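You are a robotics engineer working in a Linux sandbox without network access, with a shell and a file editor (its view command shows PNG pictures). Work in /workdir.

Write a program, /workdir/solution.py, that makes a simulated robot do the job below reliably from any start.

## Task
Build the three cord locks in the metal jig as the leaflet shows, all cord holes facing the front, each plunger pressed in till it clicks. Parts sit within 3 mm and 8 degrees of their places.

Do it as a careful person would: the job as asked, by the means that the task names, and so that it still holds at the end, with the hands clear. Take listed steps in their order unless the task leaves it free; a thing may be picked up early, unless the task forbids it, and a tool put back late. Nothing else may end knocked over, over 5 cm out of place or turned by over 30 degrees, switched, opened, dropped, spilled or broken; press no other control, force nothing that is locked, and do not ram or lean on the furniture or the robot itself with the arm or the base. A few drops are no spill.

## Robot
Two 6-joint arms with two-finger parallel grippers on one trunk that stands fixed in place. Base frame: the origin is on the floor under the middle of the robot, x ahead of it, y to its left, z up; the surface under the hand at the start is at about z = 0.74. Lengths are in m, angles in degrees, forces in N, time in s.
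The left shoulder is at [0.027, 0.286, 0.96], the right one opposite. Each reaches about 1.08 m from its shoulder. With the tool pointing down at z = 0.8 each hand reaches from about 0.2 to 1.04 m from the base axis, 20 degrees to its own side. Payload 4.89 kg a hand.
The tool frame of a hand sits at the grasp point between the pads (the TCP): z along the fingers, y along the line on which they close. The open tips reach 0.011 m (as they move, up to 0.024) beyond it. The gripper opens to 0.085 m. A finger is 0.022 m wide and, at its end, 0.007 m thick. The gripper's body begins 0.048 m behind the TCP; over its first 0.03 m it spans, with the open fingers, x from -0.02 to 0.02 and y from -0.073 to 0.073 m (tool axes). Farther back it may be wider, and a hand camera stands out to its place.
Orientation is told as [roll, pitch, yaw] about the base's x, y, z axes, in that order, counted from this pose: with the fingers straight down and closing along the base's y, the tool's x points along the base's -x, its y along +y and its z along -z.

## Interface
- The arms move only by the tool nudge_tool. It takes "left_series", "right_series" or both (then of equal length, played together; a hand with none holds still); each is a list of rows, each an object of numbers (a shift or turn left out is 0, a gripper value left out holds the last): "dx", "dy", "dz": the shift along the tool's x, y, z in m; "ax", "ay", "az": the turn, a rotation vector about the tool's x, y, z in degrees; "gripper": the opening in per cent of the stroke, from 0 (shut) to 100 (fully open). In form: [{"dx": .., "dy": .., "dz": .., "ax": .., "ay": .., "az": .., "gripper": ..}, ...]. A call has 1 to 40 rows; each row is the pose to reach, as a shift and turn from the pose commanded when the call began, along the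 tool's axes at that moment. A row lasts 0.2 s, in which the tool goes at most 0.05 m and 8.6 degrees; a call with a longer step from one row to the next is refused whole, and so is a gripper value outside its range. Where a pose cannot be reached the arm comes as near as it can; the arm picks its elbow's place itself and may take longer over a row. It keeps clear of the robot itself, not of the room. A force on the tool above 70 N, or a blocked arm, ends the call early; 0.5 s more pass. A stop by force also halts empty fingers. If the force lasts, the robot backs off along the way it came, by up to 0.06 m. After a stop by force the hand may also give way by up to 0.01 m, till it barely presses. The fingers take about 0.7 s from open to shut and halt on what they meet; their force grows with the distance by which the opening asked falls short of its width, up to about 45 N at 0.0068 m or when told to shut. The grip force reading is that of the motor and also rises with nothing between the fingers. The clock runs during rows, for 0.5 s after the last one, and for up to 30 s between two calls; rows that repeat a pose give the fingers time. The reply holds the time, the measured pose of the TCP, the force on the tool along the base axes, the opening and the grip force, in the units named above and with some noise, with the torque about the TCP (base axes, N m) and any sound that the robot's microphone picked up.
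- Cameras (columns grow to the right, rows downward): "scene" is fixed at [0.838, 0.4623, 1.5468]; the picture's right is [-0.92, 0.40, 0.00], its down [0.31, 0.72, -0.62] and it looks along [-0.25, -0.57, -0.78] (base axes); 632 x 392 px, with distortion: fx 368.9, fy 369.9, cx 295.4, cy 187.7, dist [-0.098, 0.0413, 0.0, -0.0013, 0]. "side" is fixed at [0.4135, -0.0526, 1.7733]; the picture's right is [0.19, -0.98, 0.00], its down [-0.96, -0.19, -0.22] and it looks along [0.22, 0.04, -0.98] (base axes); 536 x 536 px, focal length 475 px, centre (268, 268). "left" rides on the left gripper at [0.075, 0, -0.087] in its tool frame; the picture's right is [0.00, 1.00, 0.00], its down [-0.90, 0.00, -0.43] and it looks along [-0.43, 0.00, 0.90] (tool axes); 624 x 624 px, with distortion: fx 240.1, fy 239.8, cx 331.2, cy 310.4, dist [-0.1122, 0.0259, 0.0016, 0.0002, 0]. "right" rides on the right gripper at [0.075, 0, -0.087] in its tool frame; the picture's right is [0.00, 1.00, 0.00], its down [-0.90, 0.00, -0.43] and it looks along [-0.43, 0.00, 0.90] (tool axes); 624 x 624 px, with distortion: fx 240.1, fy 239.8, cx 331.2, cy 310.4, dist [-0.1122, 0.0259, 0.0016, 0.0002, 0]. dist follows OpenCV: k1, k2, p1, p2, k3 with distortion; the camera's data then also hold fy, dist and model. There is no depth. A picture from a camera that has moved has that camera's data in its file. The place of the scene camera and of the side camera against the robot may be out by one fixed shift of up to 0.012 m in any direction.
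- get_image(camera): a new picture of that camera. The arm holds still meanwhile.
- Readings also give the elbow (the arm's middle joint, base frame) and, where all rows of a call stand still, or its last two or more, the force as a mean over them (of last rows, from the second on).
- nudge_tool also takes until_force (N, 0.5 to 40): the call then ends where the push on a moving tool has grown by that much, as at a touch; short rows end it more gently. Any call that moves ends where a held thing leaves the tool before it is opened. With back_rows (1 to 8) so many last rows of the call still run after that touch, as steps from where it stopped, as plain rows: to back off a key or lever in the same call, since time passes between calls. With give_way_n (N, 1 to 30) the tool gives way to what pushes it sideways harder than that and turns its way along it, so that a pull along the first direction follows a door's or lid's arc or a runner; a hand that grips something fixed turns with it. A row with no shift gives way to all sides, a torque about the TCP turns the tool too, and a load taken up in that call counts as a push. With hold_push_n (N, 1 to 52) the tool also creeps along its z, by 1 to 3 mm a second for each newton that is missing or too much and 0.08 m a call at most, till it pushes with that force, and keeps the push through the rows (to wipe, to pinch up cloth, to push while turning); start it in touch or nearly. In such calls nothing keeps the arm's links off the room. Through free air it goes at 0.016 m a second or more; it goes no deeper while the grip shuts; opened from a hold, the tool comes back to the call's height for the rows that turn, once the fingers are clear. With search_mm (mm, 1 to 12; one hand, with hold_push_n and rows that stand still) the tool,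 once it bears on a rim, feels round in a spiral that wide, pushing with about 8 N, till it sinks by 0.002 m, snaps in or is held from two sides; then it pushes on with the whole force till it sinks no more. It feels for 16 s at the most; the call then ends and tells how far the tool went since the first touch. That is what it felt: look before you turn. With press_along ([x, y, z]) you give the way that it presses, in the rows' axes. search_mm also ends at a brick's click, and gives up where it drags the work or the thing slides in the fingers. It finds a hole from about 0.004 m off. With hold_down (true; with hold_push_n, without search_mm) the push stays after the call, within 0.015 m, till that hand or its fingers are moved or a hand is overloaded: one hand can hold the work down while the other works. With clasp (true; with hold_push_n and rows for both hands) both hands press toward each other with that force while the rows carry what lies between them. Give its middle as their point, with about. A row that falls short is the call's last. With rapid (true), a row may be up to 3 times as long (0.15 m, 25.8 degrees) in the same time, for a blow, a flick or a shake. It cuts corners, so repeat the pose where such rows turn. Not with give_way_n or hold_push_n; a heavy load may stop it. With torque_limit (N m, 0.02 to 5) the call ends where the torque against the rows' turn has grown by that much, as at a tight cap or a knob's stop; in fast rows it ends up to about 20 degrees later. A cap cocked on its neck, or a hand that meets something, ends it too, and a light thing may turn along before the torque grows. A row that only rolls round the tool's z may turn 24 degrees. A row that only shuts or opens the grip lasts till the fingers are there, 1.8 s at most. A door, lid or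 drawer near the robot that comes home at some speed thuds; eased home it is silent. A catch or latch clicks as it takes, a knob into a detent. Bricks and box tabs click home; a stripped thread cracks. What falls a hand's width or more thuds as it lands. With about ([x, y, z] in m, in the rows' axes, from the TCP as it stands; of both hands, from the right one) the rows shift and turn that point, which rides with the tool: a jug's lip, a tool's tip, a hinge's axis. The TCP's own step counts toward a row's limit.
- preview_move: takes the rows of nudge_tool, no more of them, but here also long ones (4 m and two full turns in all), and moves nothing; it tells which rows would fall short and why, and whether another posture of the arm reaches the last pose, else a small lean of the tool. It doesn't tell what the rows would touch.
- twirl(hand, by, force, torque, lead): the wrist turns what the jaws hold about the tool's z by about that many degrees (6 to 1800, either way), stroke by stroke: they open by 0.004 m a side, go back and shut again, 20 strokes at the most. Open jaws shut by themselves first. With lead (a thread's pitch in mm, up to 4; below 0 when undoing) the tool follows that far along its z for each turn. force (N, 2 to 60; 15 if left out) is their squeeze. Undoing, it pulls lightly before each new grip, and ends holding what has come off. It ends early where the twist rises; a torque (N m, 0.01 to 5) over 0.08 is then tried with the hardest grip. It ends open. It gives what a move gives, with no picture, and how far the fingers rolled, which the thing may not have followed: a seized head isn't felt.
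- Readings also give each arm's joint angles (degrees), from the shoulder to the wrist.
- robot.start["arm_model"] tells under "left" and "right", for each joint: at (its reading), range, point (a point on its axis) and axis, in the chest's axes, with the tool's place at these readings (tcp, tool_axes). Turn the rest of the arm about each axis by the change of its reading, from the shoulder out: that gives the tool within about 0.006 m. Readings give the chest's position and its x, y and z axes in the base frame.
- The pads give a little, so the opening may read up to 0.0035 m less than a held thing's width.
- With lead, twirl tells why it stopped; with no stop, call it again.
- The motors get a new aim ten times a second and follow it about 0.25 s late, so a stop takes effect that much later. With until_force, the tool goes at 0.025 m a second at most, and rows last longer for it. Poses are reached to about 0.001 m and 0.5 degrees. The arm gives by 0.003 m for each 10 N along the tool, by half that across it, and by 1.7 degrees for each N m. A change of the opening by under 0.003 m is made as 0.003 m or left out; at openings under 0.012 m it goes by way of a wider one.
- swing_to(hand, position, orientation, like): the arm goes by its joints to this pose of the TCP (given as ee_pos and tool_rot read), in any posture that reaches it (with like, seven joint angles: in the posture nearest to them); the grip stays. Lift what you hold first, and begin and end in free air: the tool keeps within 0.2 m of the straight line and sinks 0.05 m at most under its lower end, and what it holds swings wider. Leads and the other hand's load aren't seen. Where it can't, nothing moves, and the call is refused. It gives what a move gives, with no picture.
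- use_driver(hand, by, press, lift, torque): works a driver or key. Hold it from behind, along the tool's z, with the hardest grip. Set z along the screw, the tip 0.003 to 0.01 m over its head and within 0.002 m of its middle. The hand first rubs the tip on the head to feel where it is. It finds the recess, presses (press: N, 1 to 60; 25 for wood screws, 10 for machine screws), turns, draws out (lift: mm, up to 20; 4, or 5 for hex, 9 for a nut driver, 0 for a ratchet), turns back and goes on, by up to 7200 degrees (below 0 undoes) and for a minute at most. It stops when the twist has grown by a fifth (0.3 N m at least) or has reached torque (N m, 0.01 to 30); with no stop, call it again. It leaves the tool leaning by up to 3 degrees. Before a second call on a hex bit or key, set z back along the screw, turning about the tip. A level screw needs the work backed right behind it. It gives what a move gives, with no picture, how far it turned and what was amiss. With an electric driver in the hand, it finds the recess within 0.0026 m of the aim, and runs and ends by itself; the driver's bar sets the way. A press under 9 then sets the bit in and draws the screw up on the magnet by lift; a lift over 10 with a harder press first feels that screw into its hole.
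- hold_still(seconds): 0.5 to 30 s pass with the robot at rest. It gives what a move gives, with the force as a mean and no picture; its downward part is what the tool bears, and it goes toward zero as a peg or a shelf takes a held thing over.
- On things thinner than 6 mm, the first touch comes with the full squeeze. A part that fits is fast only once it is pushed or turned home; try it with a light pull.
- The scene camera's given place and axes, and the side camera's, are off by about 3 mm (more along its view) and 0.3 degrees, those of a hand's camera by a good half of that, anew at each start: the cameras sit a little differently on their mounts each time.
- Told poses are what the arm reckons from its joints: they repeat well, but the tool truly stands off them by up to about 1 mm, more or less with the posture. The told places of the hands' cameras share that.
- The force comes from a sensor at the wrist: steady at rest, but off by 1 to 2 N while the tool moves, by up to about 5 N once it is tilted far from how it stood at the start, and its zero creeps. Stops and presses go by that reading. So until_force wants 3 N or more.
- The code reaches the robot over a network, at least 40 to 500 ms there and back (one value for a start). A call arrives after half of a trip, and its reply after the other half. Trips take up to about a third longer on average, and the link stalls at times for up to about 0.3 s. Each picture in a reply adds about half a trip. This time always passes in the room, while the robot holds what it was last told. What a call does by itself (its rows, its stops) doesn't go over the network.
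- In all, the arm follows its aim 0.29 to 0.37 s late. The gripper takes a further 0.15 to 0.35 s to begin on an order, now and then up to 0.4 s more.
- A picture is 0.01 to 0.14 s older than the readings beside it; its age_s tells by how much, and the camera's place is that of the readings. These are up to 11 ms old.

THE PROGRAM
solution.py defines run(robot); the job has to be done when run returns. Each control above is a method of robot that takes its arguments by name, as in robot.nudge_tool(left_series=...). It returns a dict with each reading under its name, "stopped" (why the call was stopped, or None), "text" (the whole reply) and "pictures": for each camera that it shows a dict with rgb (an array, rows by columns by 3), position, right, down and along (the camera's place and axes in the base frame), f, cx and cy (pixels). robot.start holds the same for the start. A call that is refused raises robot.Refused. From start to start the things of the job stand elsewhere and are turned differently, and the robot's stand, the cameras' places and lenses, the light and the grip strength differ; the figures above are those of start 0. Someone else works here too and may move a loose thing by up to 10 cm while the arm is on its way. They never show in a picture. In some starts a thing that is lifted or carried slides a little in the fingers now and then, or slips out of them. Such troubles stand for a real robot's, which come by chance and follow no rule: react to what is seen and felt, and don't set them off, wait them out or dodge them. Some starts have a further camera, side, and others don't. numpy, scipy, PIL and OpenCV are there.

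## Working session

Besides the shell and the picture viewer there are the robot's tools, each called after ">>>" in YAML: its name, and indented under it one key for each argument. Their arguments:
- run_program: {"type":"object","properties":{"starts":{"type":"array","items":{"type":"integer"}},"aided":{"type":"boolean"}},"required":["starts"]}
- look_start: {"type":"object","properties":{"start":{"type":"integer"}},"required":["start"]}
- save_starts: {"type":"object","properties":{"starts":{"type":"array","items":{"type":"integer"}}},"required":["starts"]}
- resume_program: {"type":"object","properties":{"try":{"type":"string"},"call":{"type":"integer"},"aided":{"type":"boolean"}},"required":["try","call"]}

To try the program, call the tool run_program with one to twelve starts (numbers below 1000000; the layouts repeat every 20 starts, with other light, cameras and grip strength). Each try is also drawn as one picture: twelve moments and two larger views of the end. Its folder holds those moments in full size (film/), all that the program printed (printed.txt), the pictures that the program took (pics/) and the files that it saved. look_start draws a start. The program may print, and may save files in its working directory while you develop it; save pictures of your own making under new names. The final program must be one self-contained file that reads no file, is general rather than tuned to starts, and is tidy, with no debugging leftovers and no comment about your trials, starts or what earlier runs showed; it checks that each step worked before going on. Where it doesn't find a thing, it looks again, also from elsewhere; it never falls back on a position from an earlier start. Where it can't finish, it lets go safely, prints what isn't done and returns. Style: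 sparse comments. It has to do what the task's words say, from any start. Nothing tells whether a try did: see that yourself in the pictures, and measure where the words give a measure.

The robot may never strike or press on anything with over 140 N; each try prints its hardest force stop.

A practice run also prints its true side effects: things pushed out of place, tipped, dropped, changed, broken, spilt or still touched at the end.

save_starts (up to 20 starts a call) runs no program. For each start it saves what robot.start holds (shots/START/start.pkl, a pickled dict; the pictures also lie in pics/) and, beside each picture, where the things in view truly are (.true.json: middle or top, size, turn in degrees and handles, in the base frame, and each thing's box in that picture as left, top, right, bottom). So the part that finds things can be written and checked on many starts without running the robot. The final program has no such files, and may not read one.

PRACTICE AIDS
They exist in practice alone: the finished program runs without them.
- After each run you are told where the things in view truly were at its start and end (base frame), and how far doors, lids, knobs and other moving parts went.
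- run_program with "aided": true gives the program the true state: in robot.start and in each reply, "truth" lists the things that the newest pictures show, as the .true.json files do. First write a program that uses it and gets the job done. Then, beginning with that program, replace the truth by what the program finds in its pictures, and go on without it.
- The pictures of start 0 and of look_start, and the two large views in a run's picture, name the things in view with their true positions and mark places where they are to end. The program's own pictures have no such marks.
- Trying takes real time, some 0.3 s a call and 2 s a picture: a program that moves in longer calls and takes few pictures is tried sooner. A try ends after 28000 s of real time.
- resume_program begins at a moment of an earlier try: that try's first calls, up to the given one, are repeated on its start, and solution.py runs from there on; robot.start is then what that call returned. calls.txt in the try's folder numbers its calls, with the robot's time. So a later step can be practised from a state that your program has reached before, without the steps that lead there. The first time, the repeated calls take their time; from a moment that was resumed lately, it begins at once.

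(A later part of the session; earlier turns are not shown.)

>>> run_program:
  starts: [8]
  aided: true

```text
start 8: the program ran to its end; ended at 52 s after 49 calls; force stops 0; side effects: none; picture: runs/003_start8/film.png
truly, at the start (base frame, m): red cord lock barrel middle [0.758, 0.069, 0.756], turned 153.0 degrees; cord lock spring middle [0.753, 0.026, 0.747], turned 40.0 degrees; black cord lock barrel middle [0.574, 0.182, 0.75], turned 148.0 degrees; cord lock spring middle [0.708, -0.005, 0.747], turned 97.0 degrees; teal cord lock barrel middle [0.481, 0.139, 0.756], turned 79.0 degrees; cord lock spring middle [0.712, 0.054, 0.747], turned -84.0 degrees; red cord lock plunger middle [0.745, -0.2, 0.749], turned -104.0 degrees; black cord lock plunger middle [0.515, -0.259, 0.763], turned -65.0 degrees; teal cord lock plunger middle [0.569, -0.233, 0.763], turned -65.0 degrees; barrel block middle [0.677, 0.254, 0.746], turned -82.0 degrees; spring block middle [0.557, -0.208, 0.746], turned -65.0 degrees; brass bag foot middle [0.61, -0.34, 0.754], turned -90.0 degrees; brass bag foot middle [0.61, -0.4, 0.754], turned -90.0 degrees; brass bag foot middle [0.68, -0.34, 0.754], turned -90.0 degrees; brass bag foot middle [0.68, -0.4, 0.754], turned -90.0 degrees; leaflet middle [0.937, -0.06, 0.873], turned -88.0 degrees
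truly, at the end (base frame, m): red cord lock barrel middle [0.758, 0.069, 0.756], turned 153.0 degrees; cord lock spring middle [0.753, 0.026, 0.747], turned 40.0 degrees; black cord lock barrel middle [0.574, 0.182, 0.75], turned 148.0 degrees; cord lock spring middle [0.708, -0.005, 0.747], turned 97.0 degrees; teal cord lock barrel middle [0.481, 0.139, 0.756], turned 79.0 degrees; cord lock spring middle [0.712, 0.054, 0.747], turned -84.0 degrees; red cord lock plunger middle [0.745, -0.2, 0.749], turned -104.0 degrees; black cord lock plunger middle [0.515, -0.259, 0.763], turned -65.0 degrees; teal cord lock plunger middle [0.569, -0.233, 0.763], turned -65.0 degrees; brass bag foot middle [0.61, -0.34, 0.754], turned -90.0 degrees; spring block middle [0.557, -0.208, 0.746], turned -65.0 degrees; brass bag foot middle [0.61, -0.4, 0.754], turned -90.0 degrees; brass bag foot middle [0.68, -0.34, 0.754], turned -90.0 degrees; barrel block middle [0.677, 0.254, 0.746], turned -82.0 degrees; brass bag foot middle [0.68, -0.4, 0.754], turned -90.0 degrees; red bottom panel middle [0.71, -0.57, 0.755], turned -90.0 degrees
2]}, {'name': 'black cord lock plunger', 'centre': [0.515, -0.259, 0.763], 'size': [0.02, 0.02, 0.03], 'yaw': -65.0, 'tilt': 0, 'foot_top_z': [0.748, 0.778]}, {'name': 'teal cord lock plunger', 'centre': [0.569, -0.233, 0.763], 'size': [0.02, 0.02, 0.03], 'yaw': -65.0, 'tilt': 0, 'foot_top_z': [0.748, 0.778]}, {'name': 'barrel block', 'centre': [0.677, 0.254, 0.746], 'size': [0.062, 0.18, 0.012], 'yaw': -82.0, 'tilt': 0, 'foot_top_z': [0.74, 0.752]}, {'name': 'spring block', 'centre': [0.557, -0.208, 0.746], 'size': [0.124, 0.18, 0.012], 'yaw': -65.0, 'tilt': 0, 'foot_top_z': [0.74, 0.752]}, {'name': 'brass bag foot', 'centre': [0.61, -0.34, 0.754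], 'size': [0.018, 0.018, 0.029], 'yaw': -90.0, 'tilt': 0, 'foot_top_z': [0.74, 0.769]}, {'name': 'brass bag foot', 'centre': [0.61, -0.4, 0.754], 'size': [0.018, 0.018, 0.029], 'yaw': -90.0, 'tilt': 0, 'foot_top_z': [0.74, 0.769]}, {'name': 'brass bag foot', 'centre': [0.68, -0.34, 0.754], 'size': [0.018, 0.018, 0.029], 'yaw': -90.0, 'tilt': 0, 'foot_top_z': [0.74, 0.769]}, {'name': 'brass bag foot', 'centre': [0.68, -0.4, 0.754], 'size': [0.018, 0.018, 0.029], 'yaw': -90.0, 'tilt': 0, 'foot_top_z': [0.74, 0.769]}, {'name': 'leaflet', 'centre': [0.937, -0.06, 0.873], 'size': [0.42, 0.193, 0.265], 'yaw': -88.0, 'tilt': 0, 'foot_top_z': [0.74, 1.005]}]
t: 1.5
left_ee_pos: [0.55, 0.1388, 0.9004]
left_tool_rot: [0.1, -0.1, 0.1]
left_force: [0.2, 0.3, 0.0]
left_ft_torque: [-0.03, 0.04, 0.0]
left_width: 0.0851
left_grasp_force: 0.0
left_joint angles: [16.2, 17.3, 0.0, 107.5, 124.9, 90.1, 16.2]
left_elbow: [0.1791, 0.3779, 1.366]
right_ee_pos: [0.5136, -0.2233, 1.0759]
right_tool_rot: [0.0, 0.0, 0.0]
right_force: [0.1, 0.0, 0.0]
right_ft_torque: [0.0, 0.03, 0.01]
right_width: 0.0851
right_grasp_force: 0.1
right_joint angles: [7.7, -1.3, 0.0, 101.2, 99.8, 90.0, 7.7]
right_elbow: [0.0491, -0.4141, 1.385]
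left joints allow a turn about the tool's z of: [190.0, -150.0]
chest position: [-0.0002, -0.0, 0.9602]
chest axes: [[1.0, 0.0, 0.0], [0.0, 1.0, 0.0], [0.0, 0.0, 1.0]] ['stopped', 'text', 't', 'left_ee_pos', 'left_tool_rot', 'left_force', 'left_ft_torque', 'left_width', 'left_grasp_force', 'left_joint angles', 'left_elbow', 'right_ee_pos', 'right_tool_rot', 'right_force', 'right_ft_torque', 'right_width', 'right_grasp_force', 'right_joint angles', 'right_elbow', "left joints allow a turn about the tool's z of", 'chest position', 'chest axes', 'truth', 'pictures'] []
taken ['stopped', 'text', 'taken', 'truth', 'pictures']
```

```bash
cd /workdir; ls runs/003_start8 runs/003_start8/pics; cat runs/003_start8/calls.txt | head -8; cat runs/003_start8/pics/*left.json | head -c 900; python3 -c "
import pickle
from PIL import Image
import glob
W=Image.new('RGB',(624*3,624*2))
for j in range(6):
    o=pickle.load(open(f'runs/003_start8/a{j}.pkl','rb'))
    W.paste(Image.fromarray(o['pictures']['left']['rgb']),(624*(j%3),624*(j//3)))
print(o['taken'],o['text'])
W.save('v/a.png')
"
```

```text
runs/003_start8:
a0.pkl
a1.pkl
a2.pkl
a3.pkl
a4.pkl
a5.pkl
a6.pkl
a7.pkl
a8.pkl
a9.pkl
b0.pkl
b1.pkl
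b2.pkl
b3.pkl
calls.txt
film
film.png
pics
printed.txt
solution.py

runs/003_start8/pics:
000_left.json
000_left.png
000_right.json
000_right.png
000_scene.json
000_scene.png
000_side.json
000_side.png
002_left.json
002_left.png
004_left.json
004_left.png
006_left.json
006_left.png
011_left.json
011_left.png
016_left.json
016_left.png
019_left.json
019_left.png
022_left.json
022_left.png
025_left.json
025_left.png
028_left.json
028_left.png
031_left.json
031_left.png
033_left.json
033_left.png
038_right.json
038_right.png
043_right.json
043_right.png
048_right.json
048_right.png
053_right.json
053_right.png
054_scene.json
054_scene.png
055_side.json
055_side.png
1 1.5 s nudge_tool
2 1.6 s get_image
3 3.1 s nudge_tool
4 3.2 s get_image
5 4.1 s nudge_tool
6 4.2 s get_image
7 5.3 s nudge_tool
8 6.4 s nudge_tool
{"position": [0.5826, 0.2069, 1.0674], "right": [0.0003, 1.0, -0.0007], "down": [0.9027, -0.0, 0.4302], "along": [0.4302, -0.0007, -0.9027], "f": 240.1, "cx": 331.2, "cy": 310.4, "fy": 239.8, "dist": [-0.1122, 0.0259, 0.0016, 0.0002, 0], "model": "radial", "age_s": 0.04}{"position": [0.4747, 0.1382, 0.9877], "right": [0.0004, 1.0, 0.0002], "down": [0.9022, -0.0005, 0.4313], "along": [0.4313, 0.0, -0.9022], "f": 240.1, "cx": 331.2, "cy": 310.4, "fy": 239.8, "dist": [-0.1122, 0.0259, 0.0016, 0.0002, 0], "model": "radial", "age_s": 0.025}{"position": [0.4059, 0.1375, 0.8871], "right": [0.0001, 1.0, -0.0006], "down": [0.9025, 0.0001, 0.4306], "along": [0.4306, -0.0006, -0.9025], "f": 240.1, "cx": 331.2, "cy": 310.4, "fy": 239.8, "dist": [-0.1122, 0.0259, 0.0016, 0.0002, 0], "model": "radial", "age_s": 0.03}{"position": [0.4064, 0.1379, 0.8621], "right": [0.0002, 1.0, -0.0007], "down": [0.902 taken
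```

View /workdir/v/a.png

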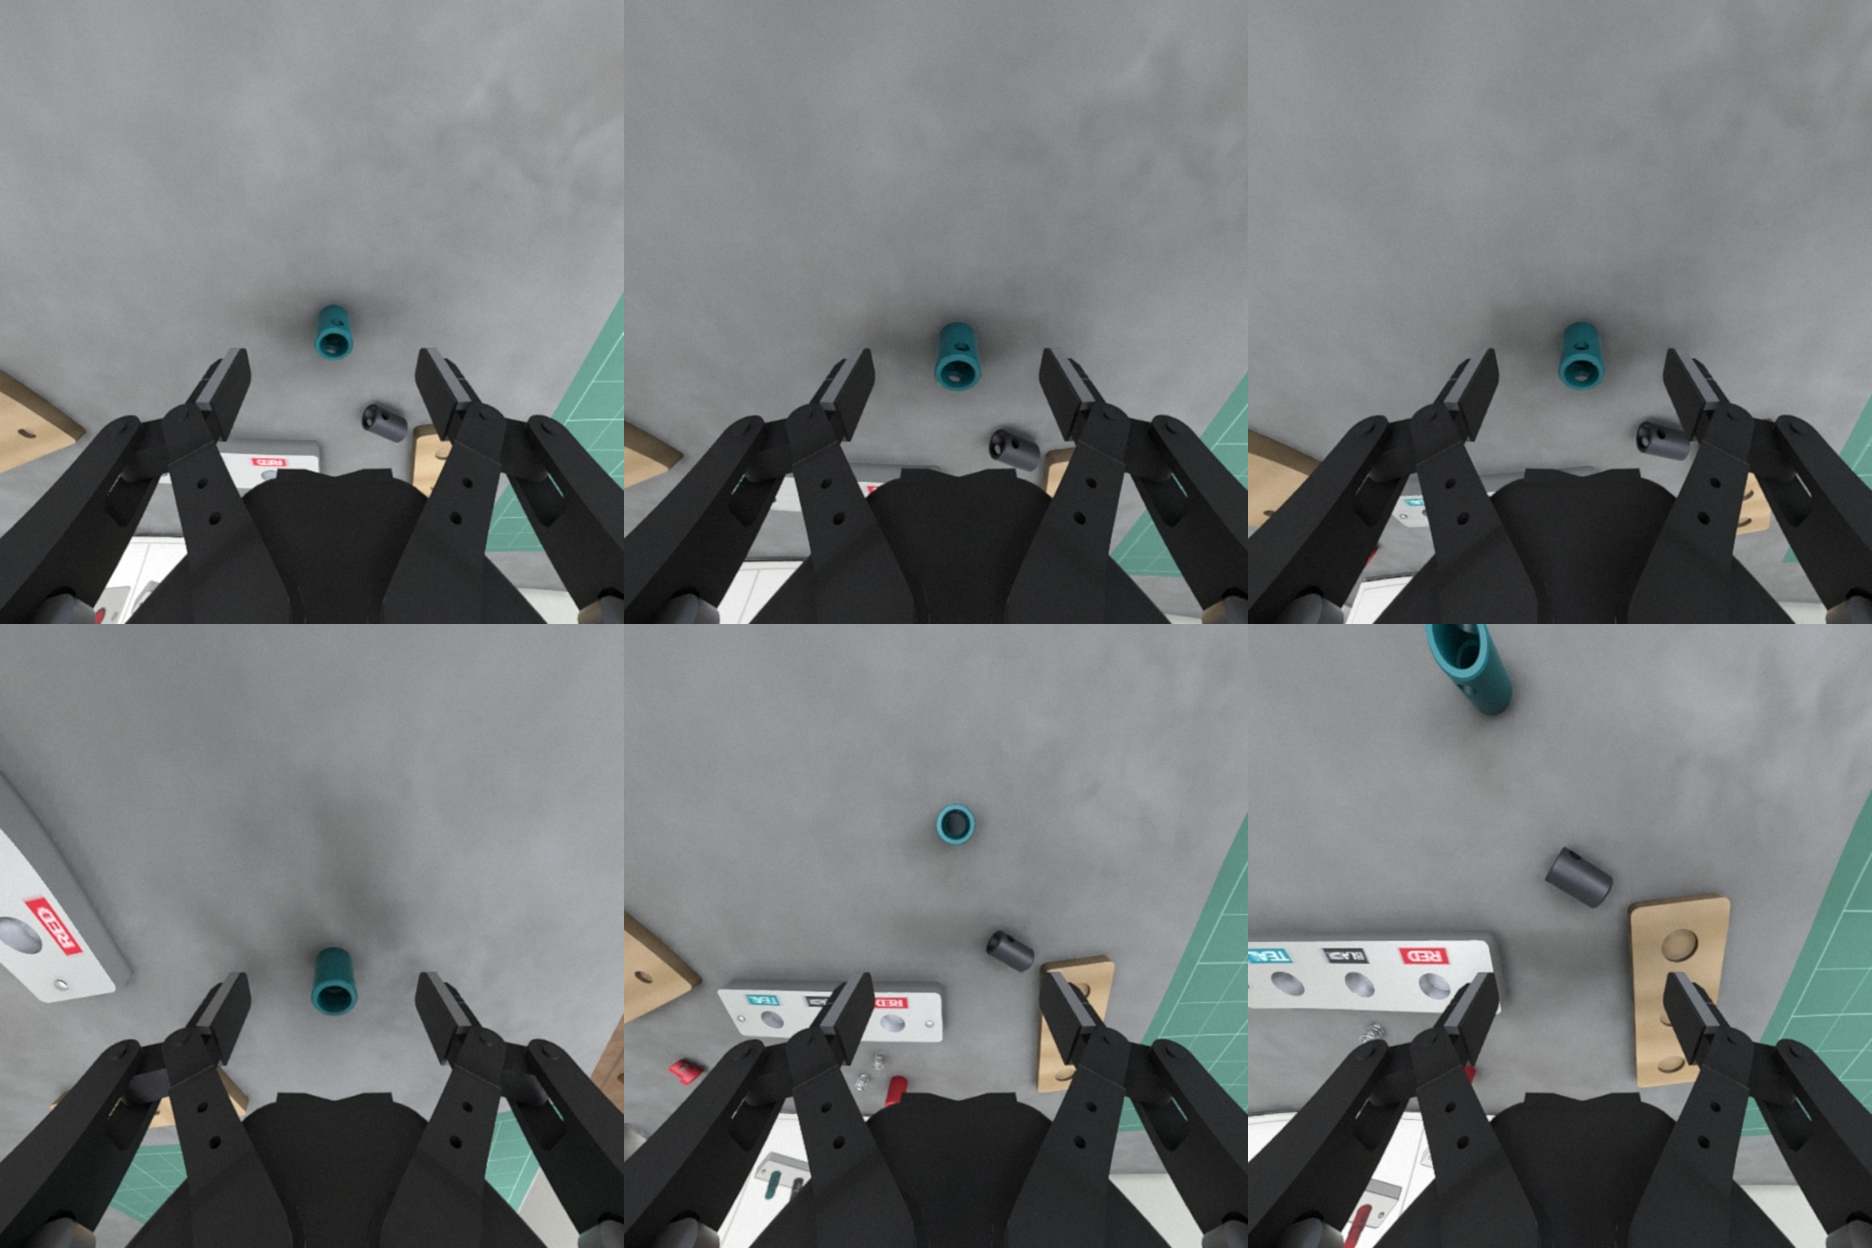

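```bash
cd /workdir; cat > dev/crop.py <<'E'
import pickle,sys,numpy as np,cv2
from PIL import Image
def load(f):
    o=pickle.load(open(f,'rb')); return list(o['pictures'].values())[0]
def sheet(items,out,cols=4,size=480,gamma=0.7):
    rows=(len(items)+cols-1)//cols
    W=Image.new('RGB',(size*cols,size*rows))
    for j,(rgb,x,y,h) in enumerate(items):
        im=Image.fromarray((255*(rgb/255.)**gamma).astype('u1')).crop((x-h,y-h,x+h,y+h)).resize((size,size),Image.BICUBIC).rotate(180)
        W.paste(im,(size*(j%cols),size*(j//cols)))
    W.save(out)
E
python3 -c "
import sys; sys.path.insert(0,'dev')
from crop import *
g=lambda n: load(f'runs/003_start8/{n}.pkl')['rgb']
sheet([(g('a1'),333,355,45),(g('a2'),333,355,45),(g('a3'),333,355,45),(g('a4'),331,200,45),(g('a5'),220,50,60),(g('a5'),330,255,45),(g('a1'),390,448,45),(g('a4'),385,325,45)],'v/a.png')
W=Image.new('RGB',(624*4,624*2))
for j,n in enumerate('a6 a7 a8 a9 b0 b1 b2 b3'.split()):
    W.paste(Image.fromarray(g(n)).rotate(180),(624*(j%4),624*(j//4)))
W.save('v/b.png')
"
```

```text
(no output)
```

View /workdir/v/a.png

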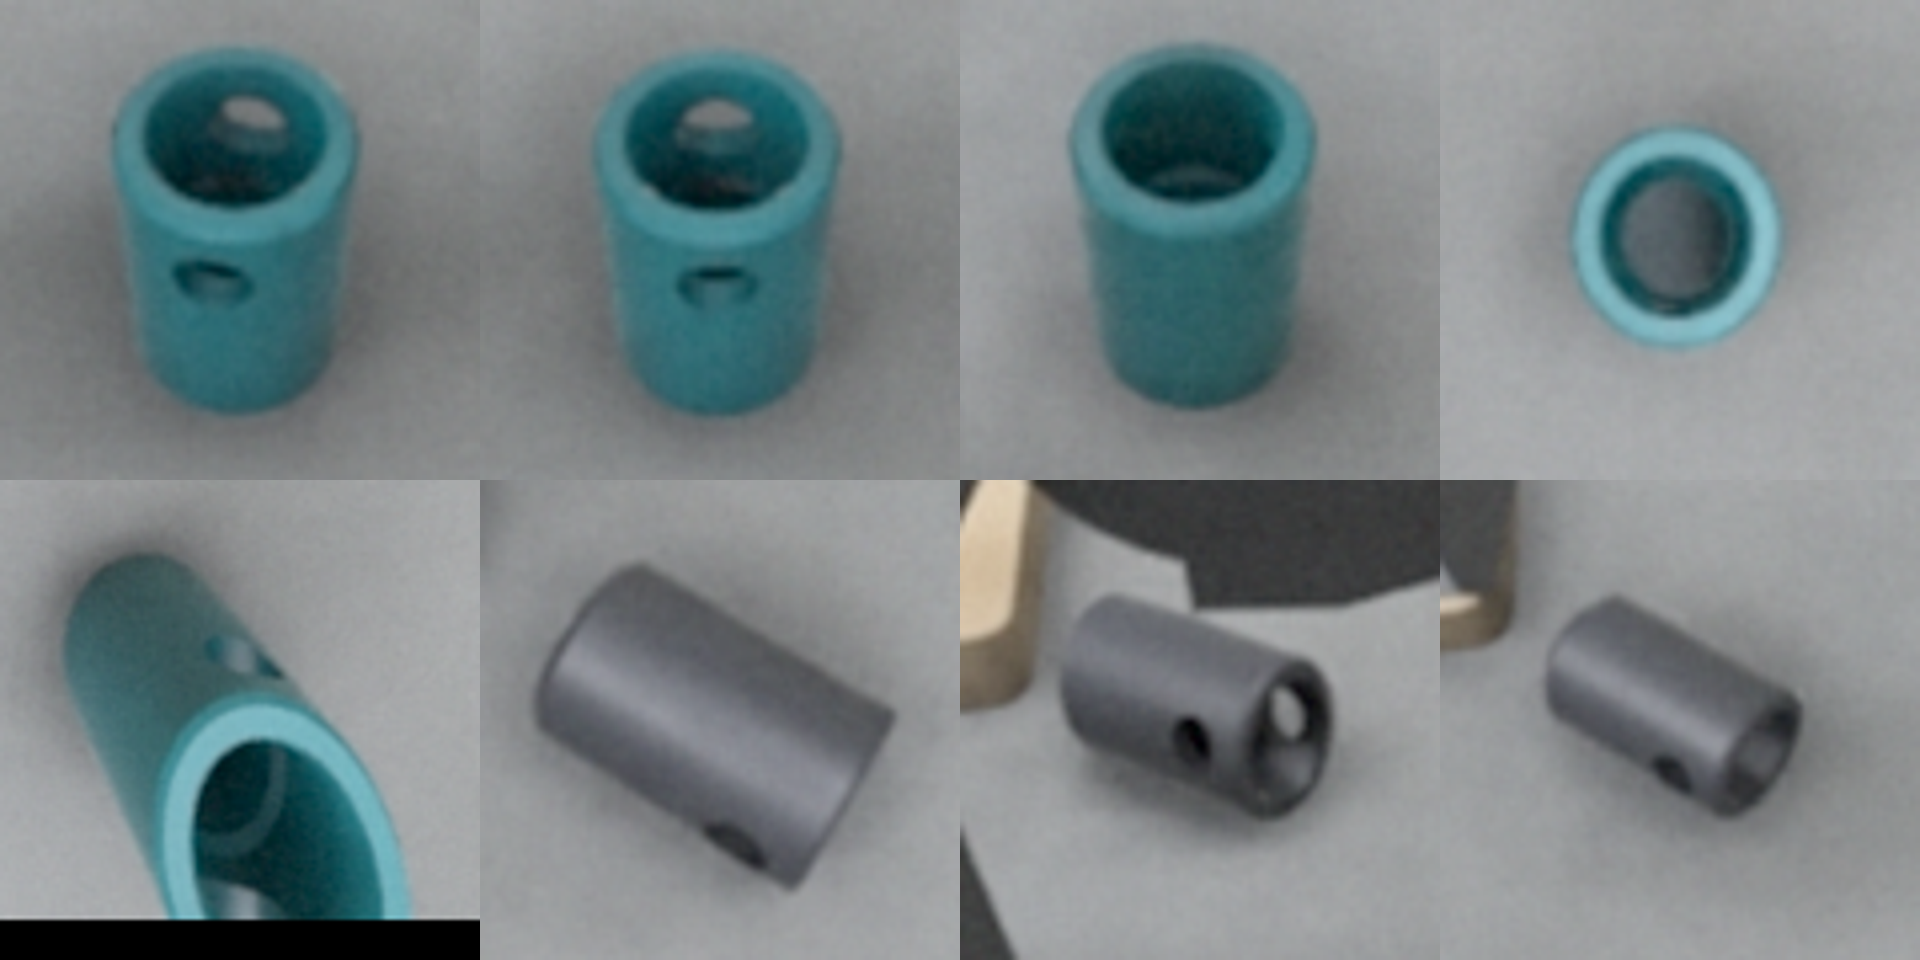

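View /workdir/v/b.png

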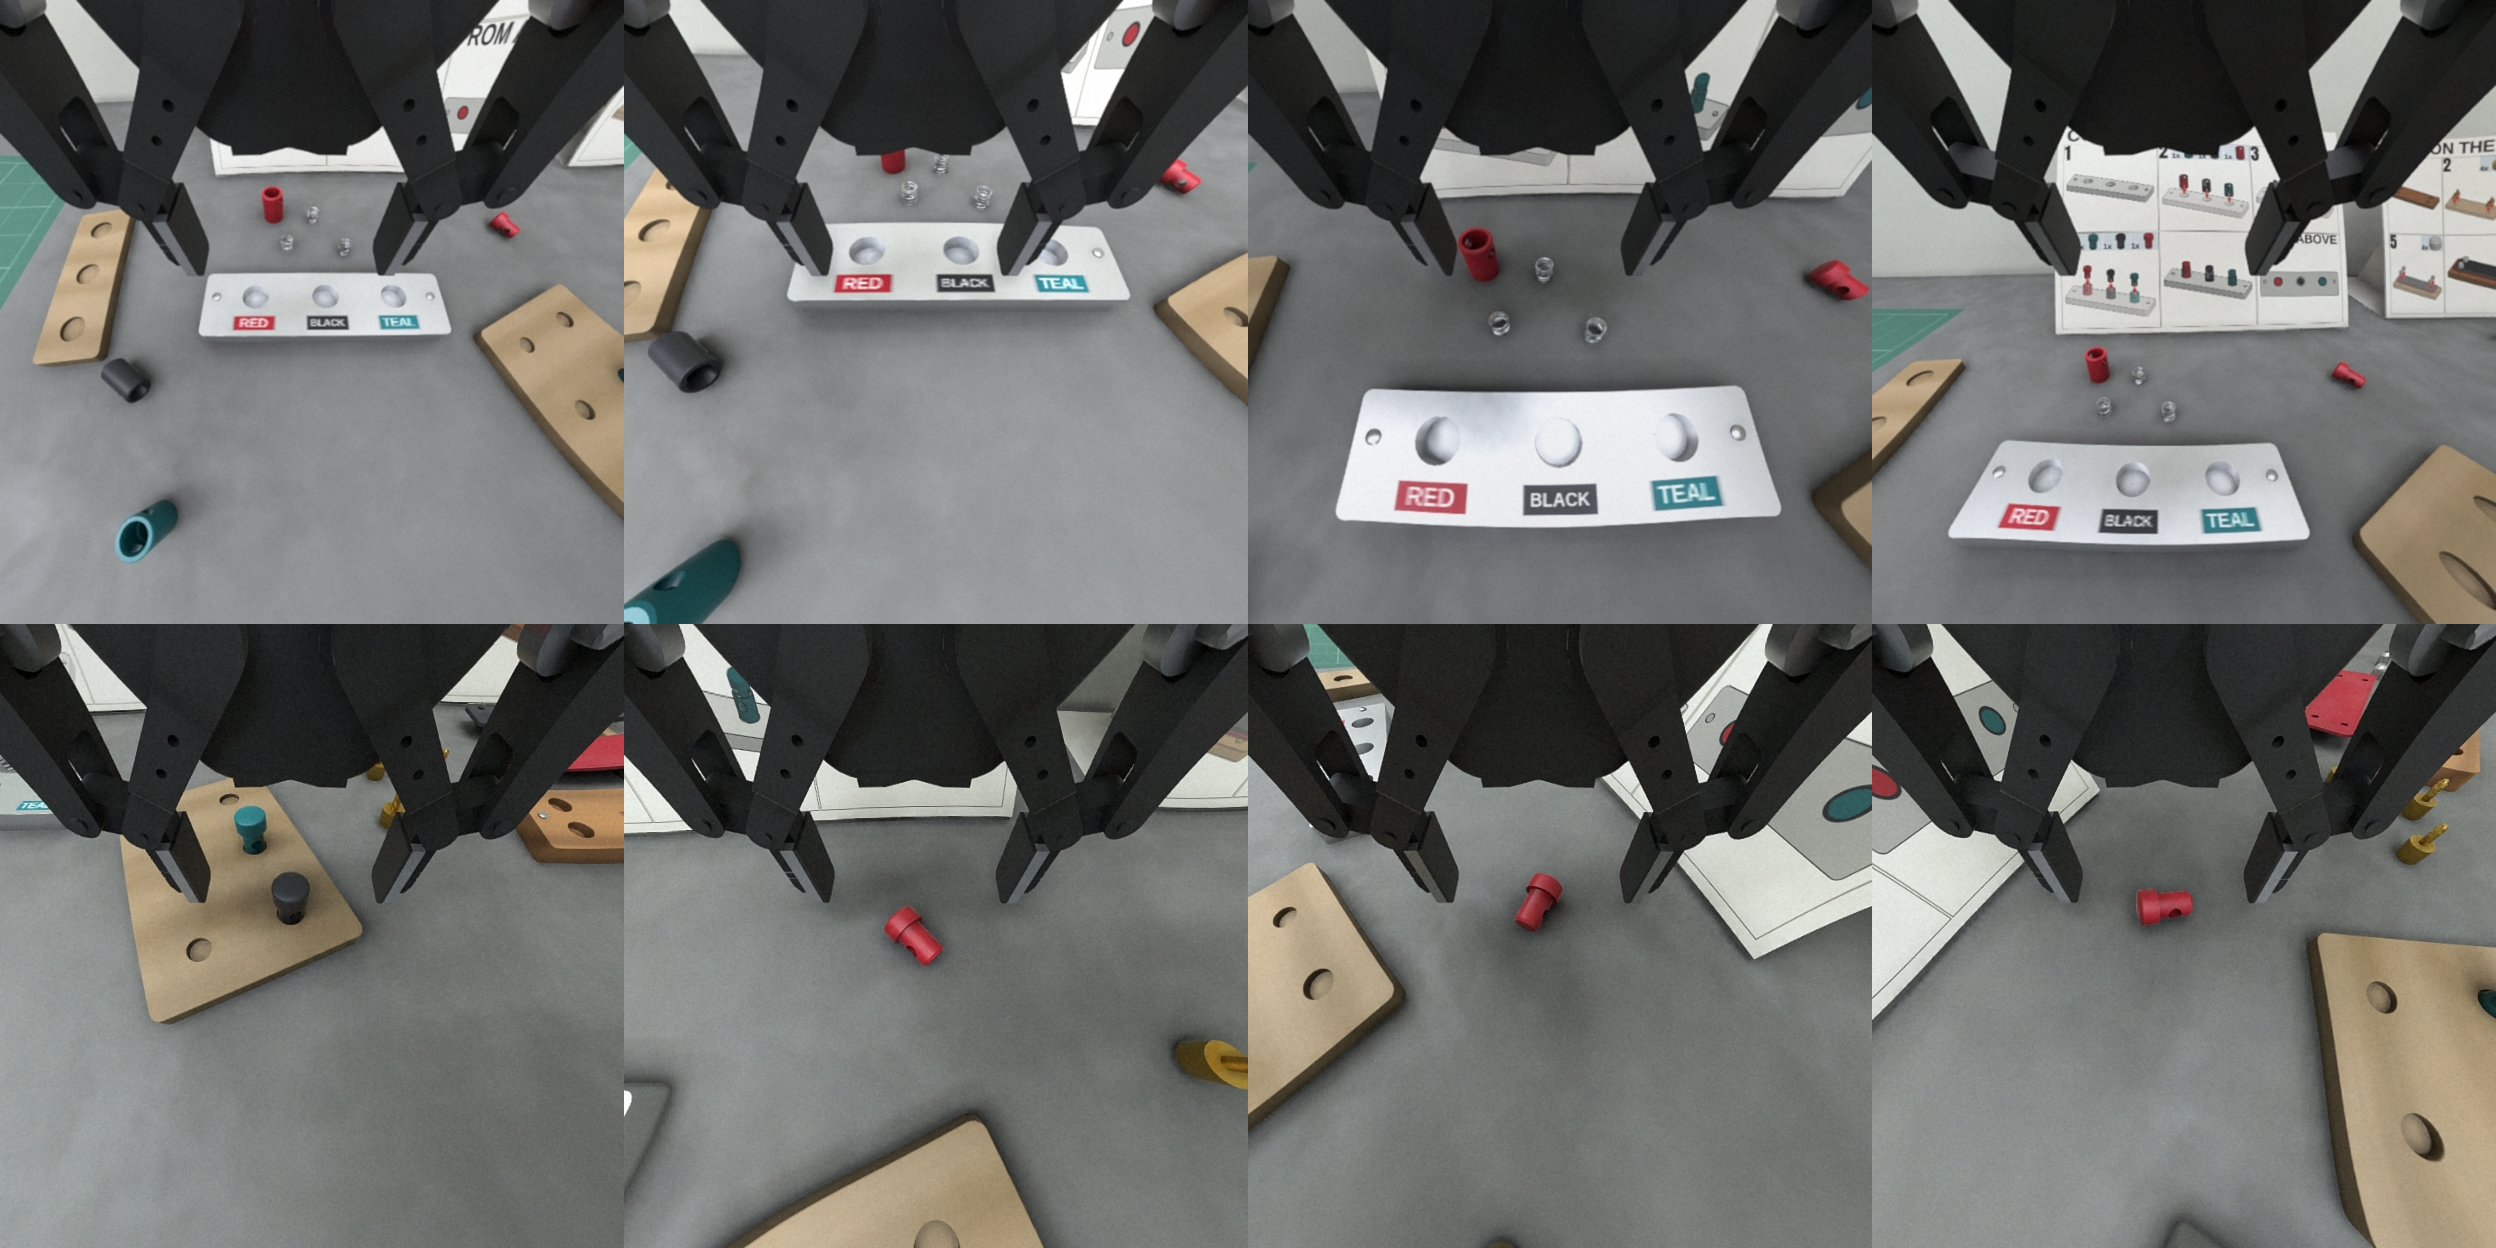

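```bash
cd /workdir; python3 -c "
import sys; sys.path.insert(0,'dev')
from crop import *
g=lambda n: load(f'runs/003_start8/{n}.pkl')['rgb']
sheet([(g('b0'),333,350,40),(g('b0'),373,418,40),(g('b1'),333,312,40),(g('b2'),333,347,40),(g('b3'),331,342,40),(g('a8'),328,354,25),(g('a8'),372,300,25),(g('a7'),338,432,25),(g('a9'),395,330,55),(g('a9'),310,340,55),(g('a9'),310,430,55),(g('a8'),313,183,40)],'v/a.png')
"
```

```text
(no output)
```

View /workdir/v/a.png

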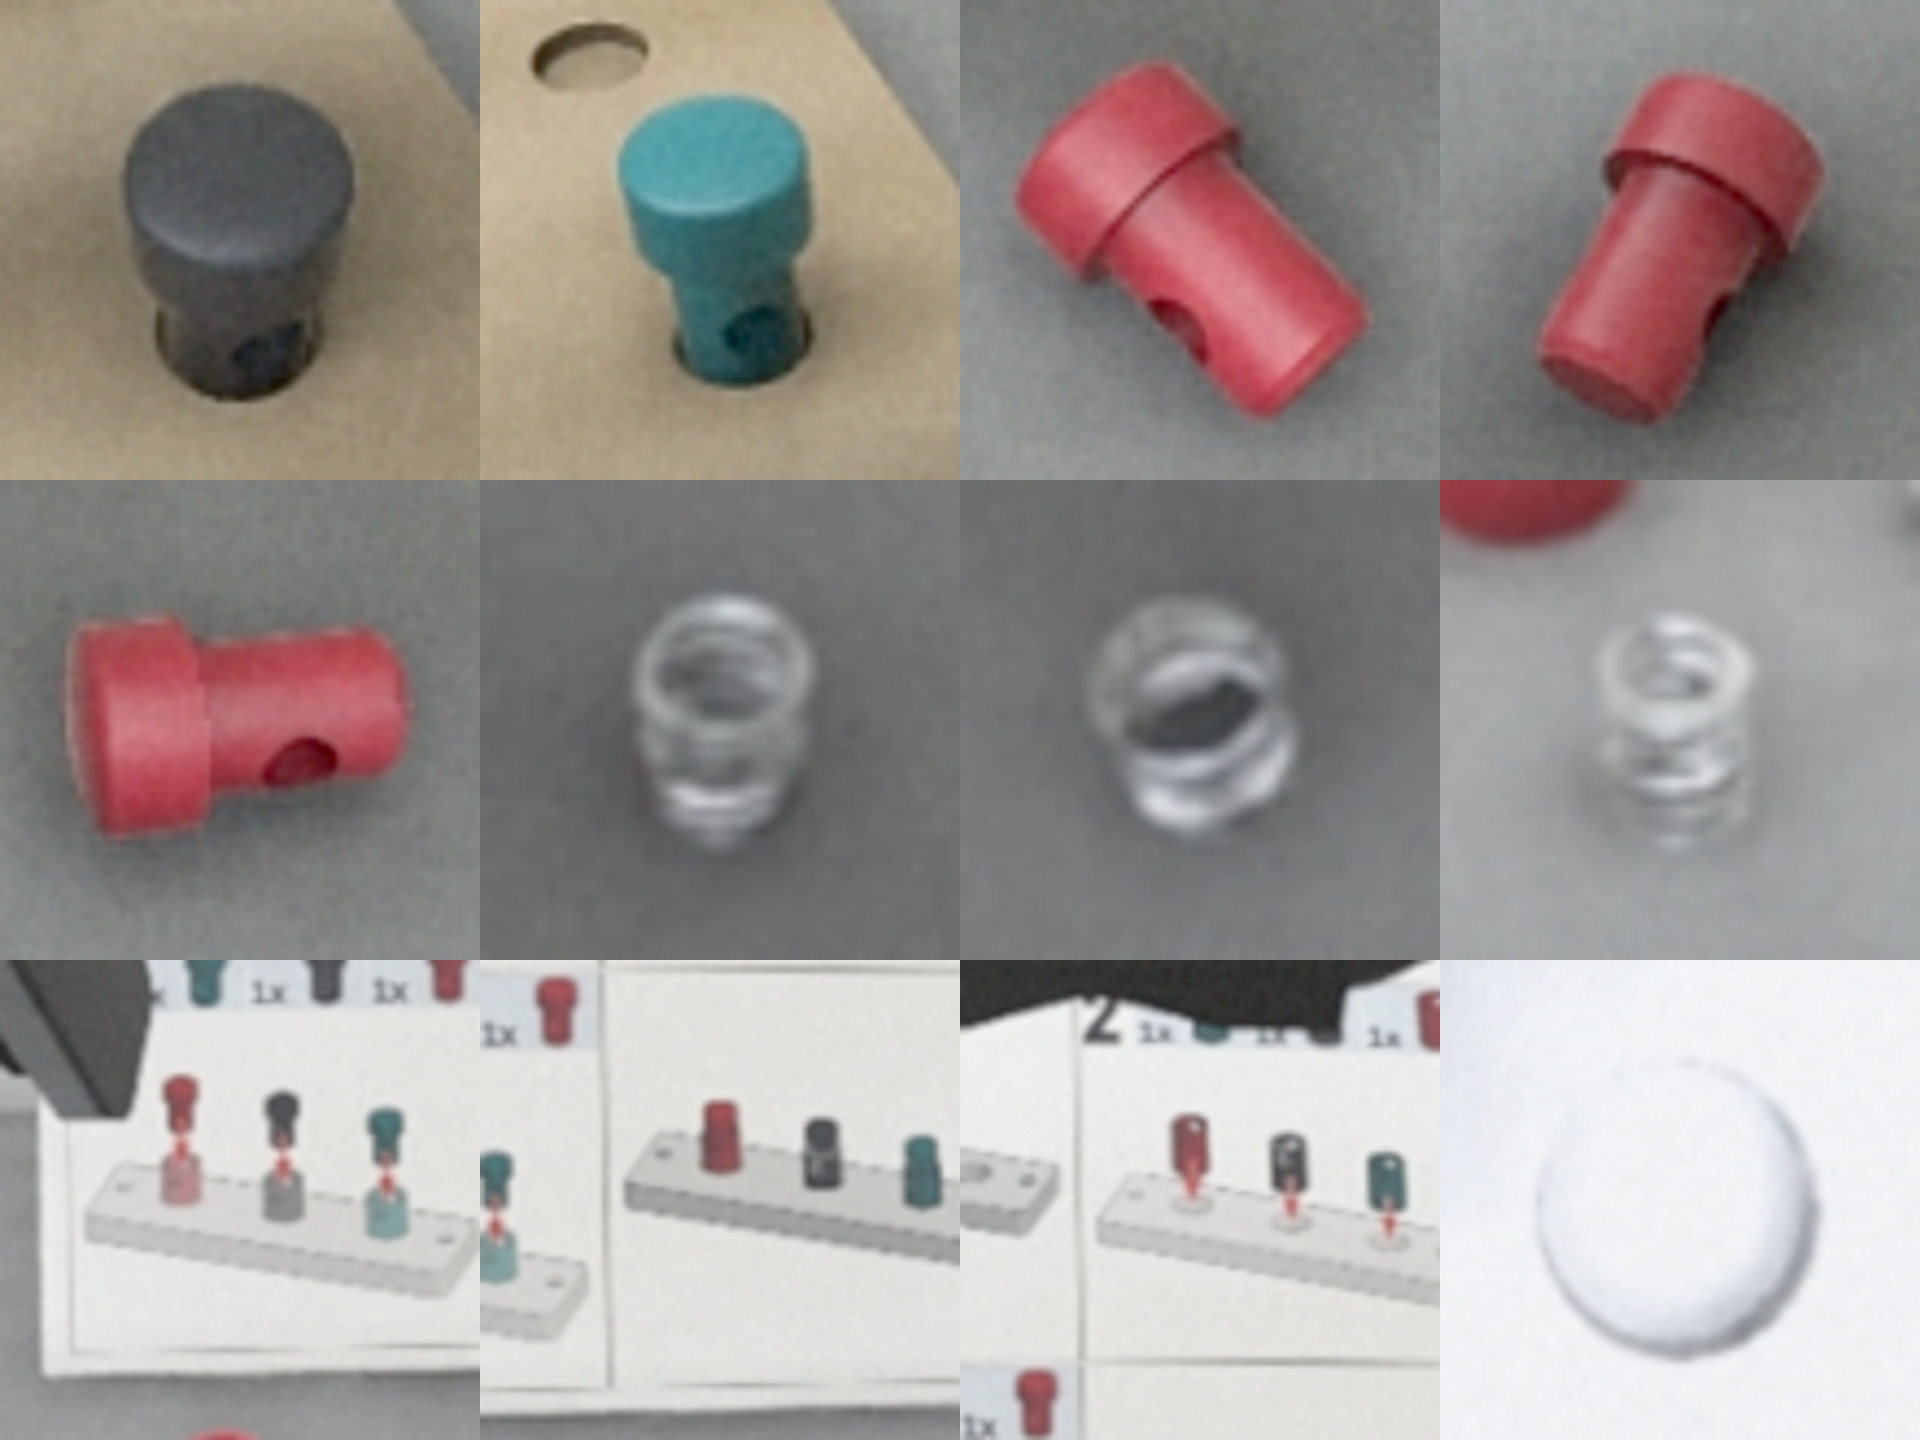

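View /workdir/runs/003_start8/film.png

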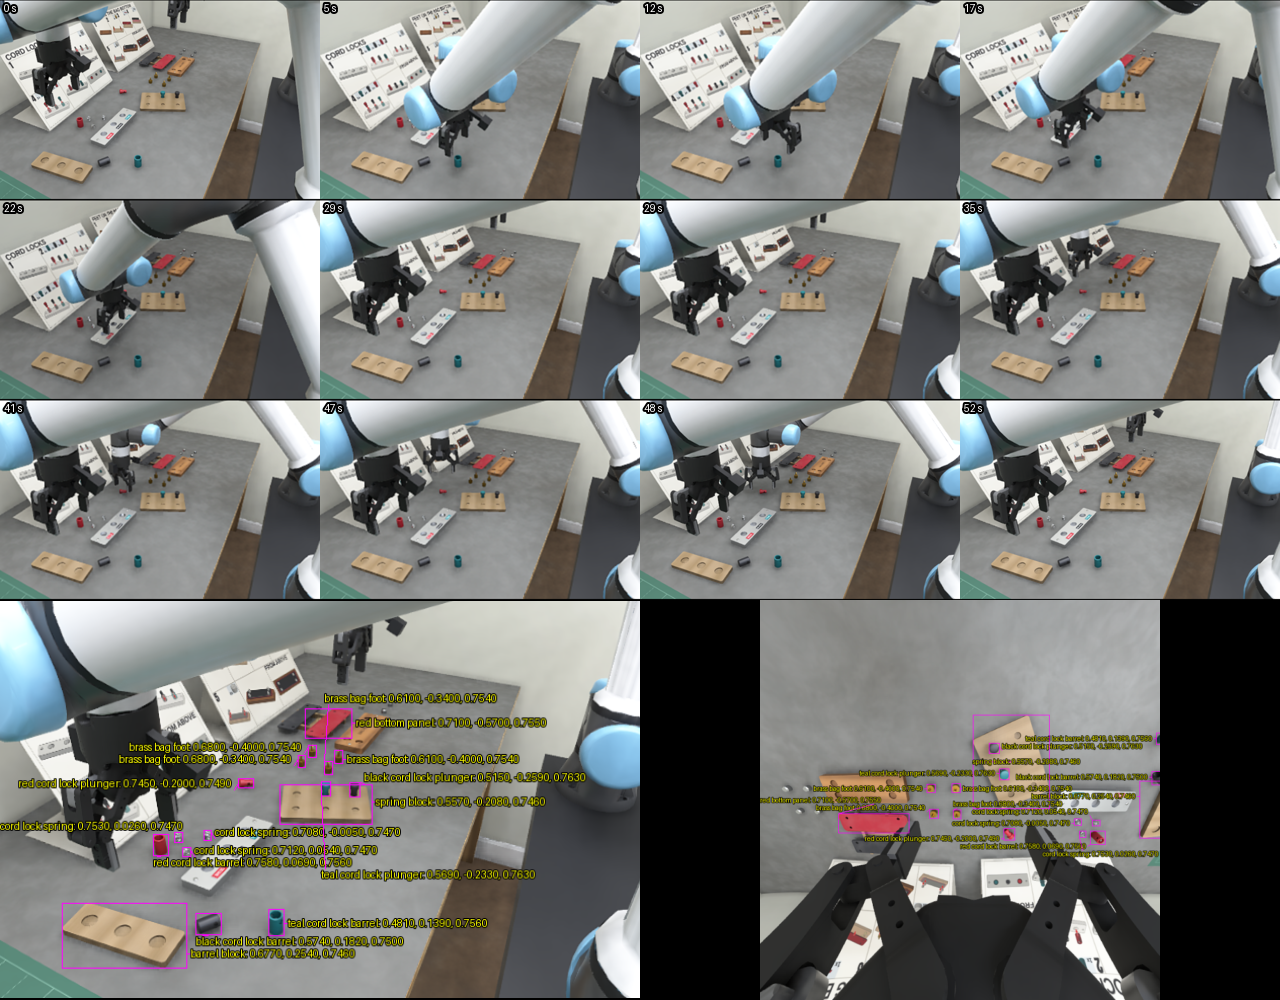

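```bash
cd /workdir; cat > dev/cam.py <<'E'
import numpy as np, cv2, pickle, json
from PIL import Image
class Cam:
    def __init__(s,p):
        s.rgb=p['rgb']; s.o=np.array(p['position'],float)
        M=np.array([p['right'],p['down'],p['along']],float).T
        U,_,V=np.linalg.svd(M); s.R=U@V
        s.f=np.array([p['f'],p.get('fy',p['f'])]); s.c=np.array([p['cx'],p['cy']]); s.d=np.array(p.get('dist',[0]*5),float)
    def proj(s,P):
        q=(np.asarray(P)-s.o)@s.R; x=q[...,0]/q[...,2]; y=q[...,1]/q[...,2]; r=x*x+y*y; k1,k2,p1,p2,k3=s.d
        g=1+r*(k1+r*(k2+r*k3))
        return np.stack([x*g+2*p1*x*y+p2*(r+2*x*x), y*g+p1*(r+2*y*y)+2*p2*x*y],-1)*s.f+s.c
    def ray(s,uv):
        uv=np.asarray(uv,float); K=np.array([[s.f[0],0,s.c[0]],[0,s.f[1],s.c[1]],[0,0,1]])
        n=cv2.undistortPointsIter(uv.reshape(-1,1,2),K,s.d,None,None,(3,30,1e-9)).reshape(uv.shape)
        return np.concatenate([n,np.ones(n.shape[:-1]+(1,))],-1)@s.R.T
    def onz(s,uv,z):
        d=s.ray(uv); return s.o+d*((z-s.o[2])/d[...,2:])
    def ortho(s,x0,x1,y0,y1,z,res):
        X,Y=np.meshgrid(np.arange(x1,x0,-res),np.arange(y1,y0,-res),indexing='ij')
        uv=s.proj(np.stack([X,Y,0*X+z],-1)).astype('f4')
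        return cv2.remap(s.rgb,uv[...,0],uv[...,1],cv2.INTER_CUBIC)
def loadpic(f):
    if f.endswith('pkl'): return Cam(list(pickle.load(open(f,'rb'))['pictures'].values())[0])
    p=json.load(open(f[:-4]+'.json')); p['rgb']=np.array(Image.open(f).convert('RGB')); return Cam(p)
E
python3 -c "
import sys; sys.path.insert(0,'dev')
from cam import *
ims=[]
for n in ['a6','a8','a9']:
    c=loadpic(f'runs/003_start8/{n}.pkl')
    im=c.ortho(0.60,0.68,-0.07,0.15,0.752,0.000125)
    for k in range(0,im.shape[0],80): im[k,:]=(0,255,0)
    for k in range(0,im.shape[1],80): im[:,k]=(0,255,0)
    ims.append(im)
Image.fromarray(np.vstack(ims)).save('v/a.png')
"
```

```text
(no output)
```

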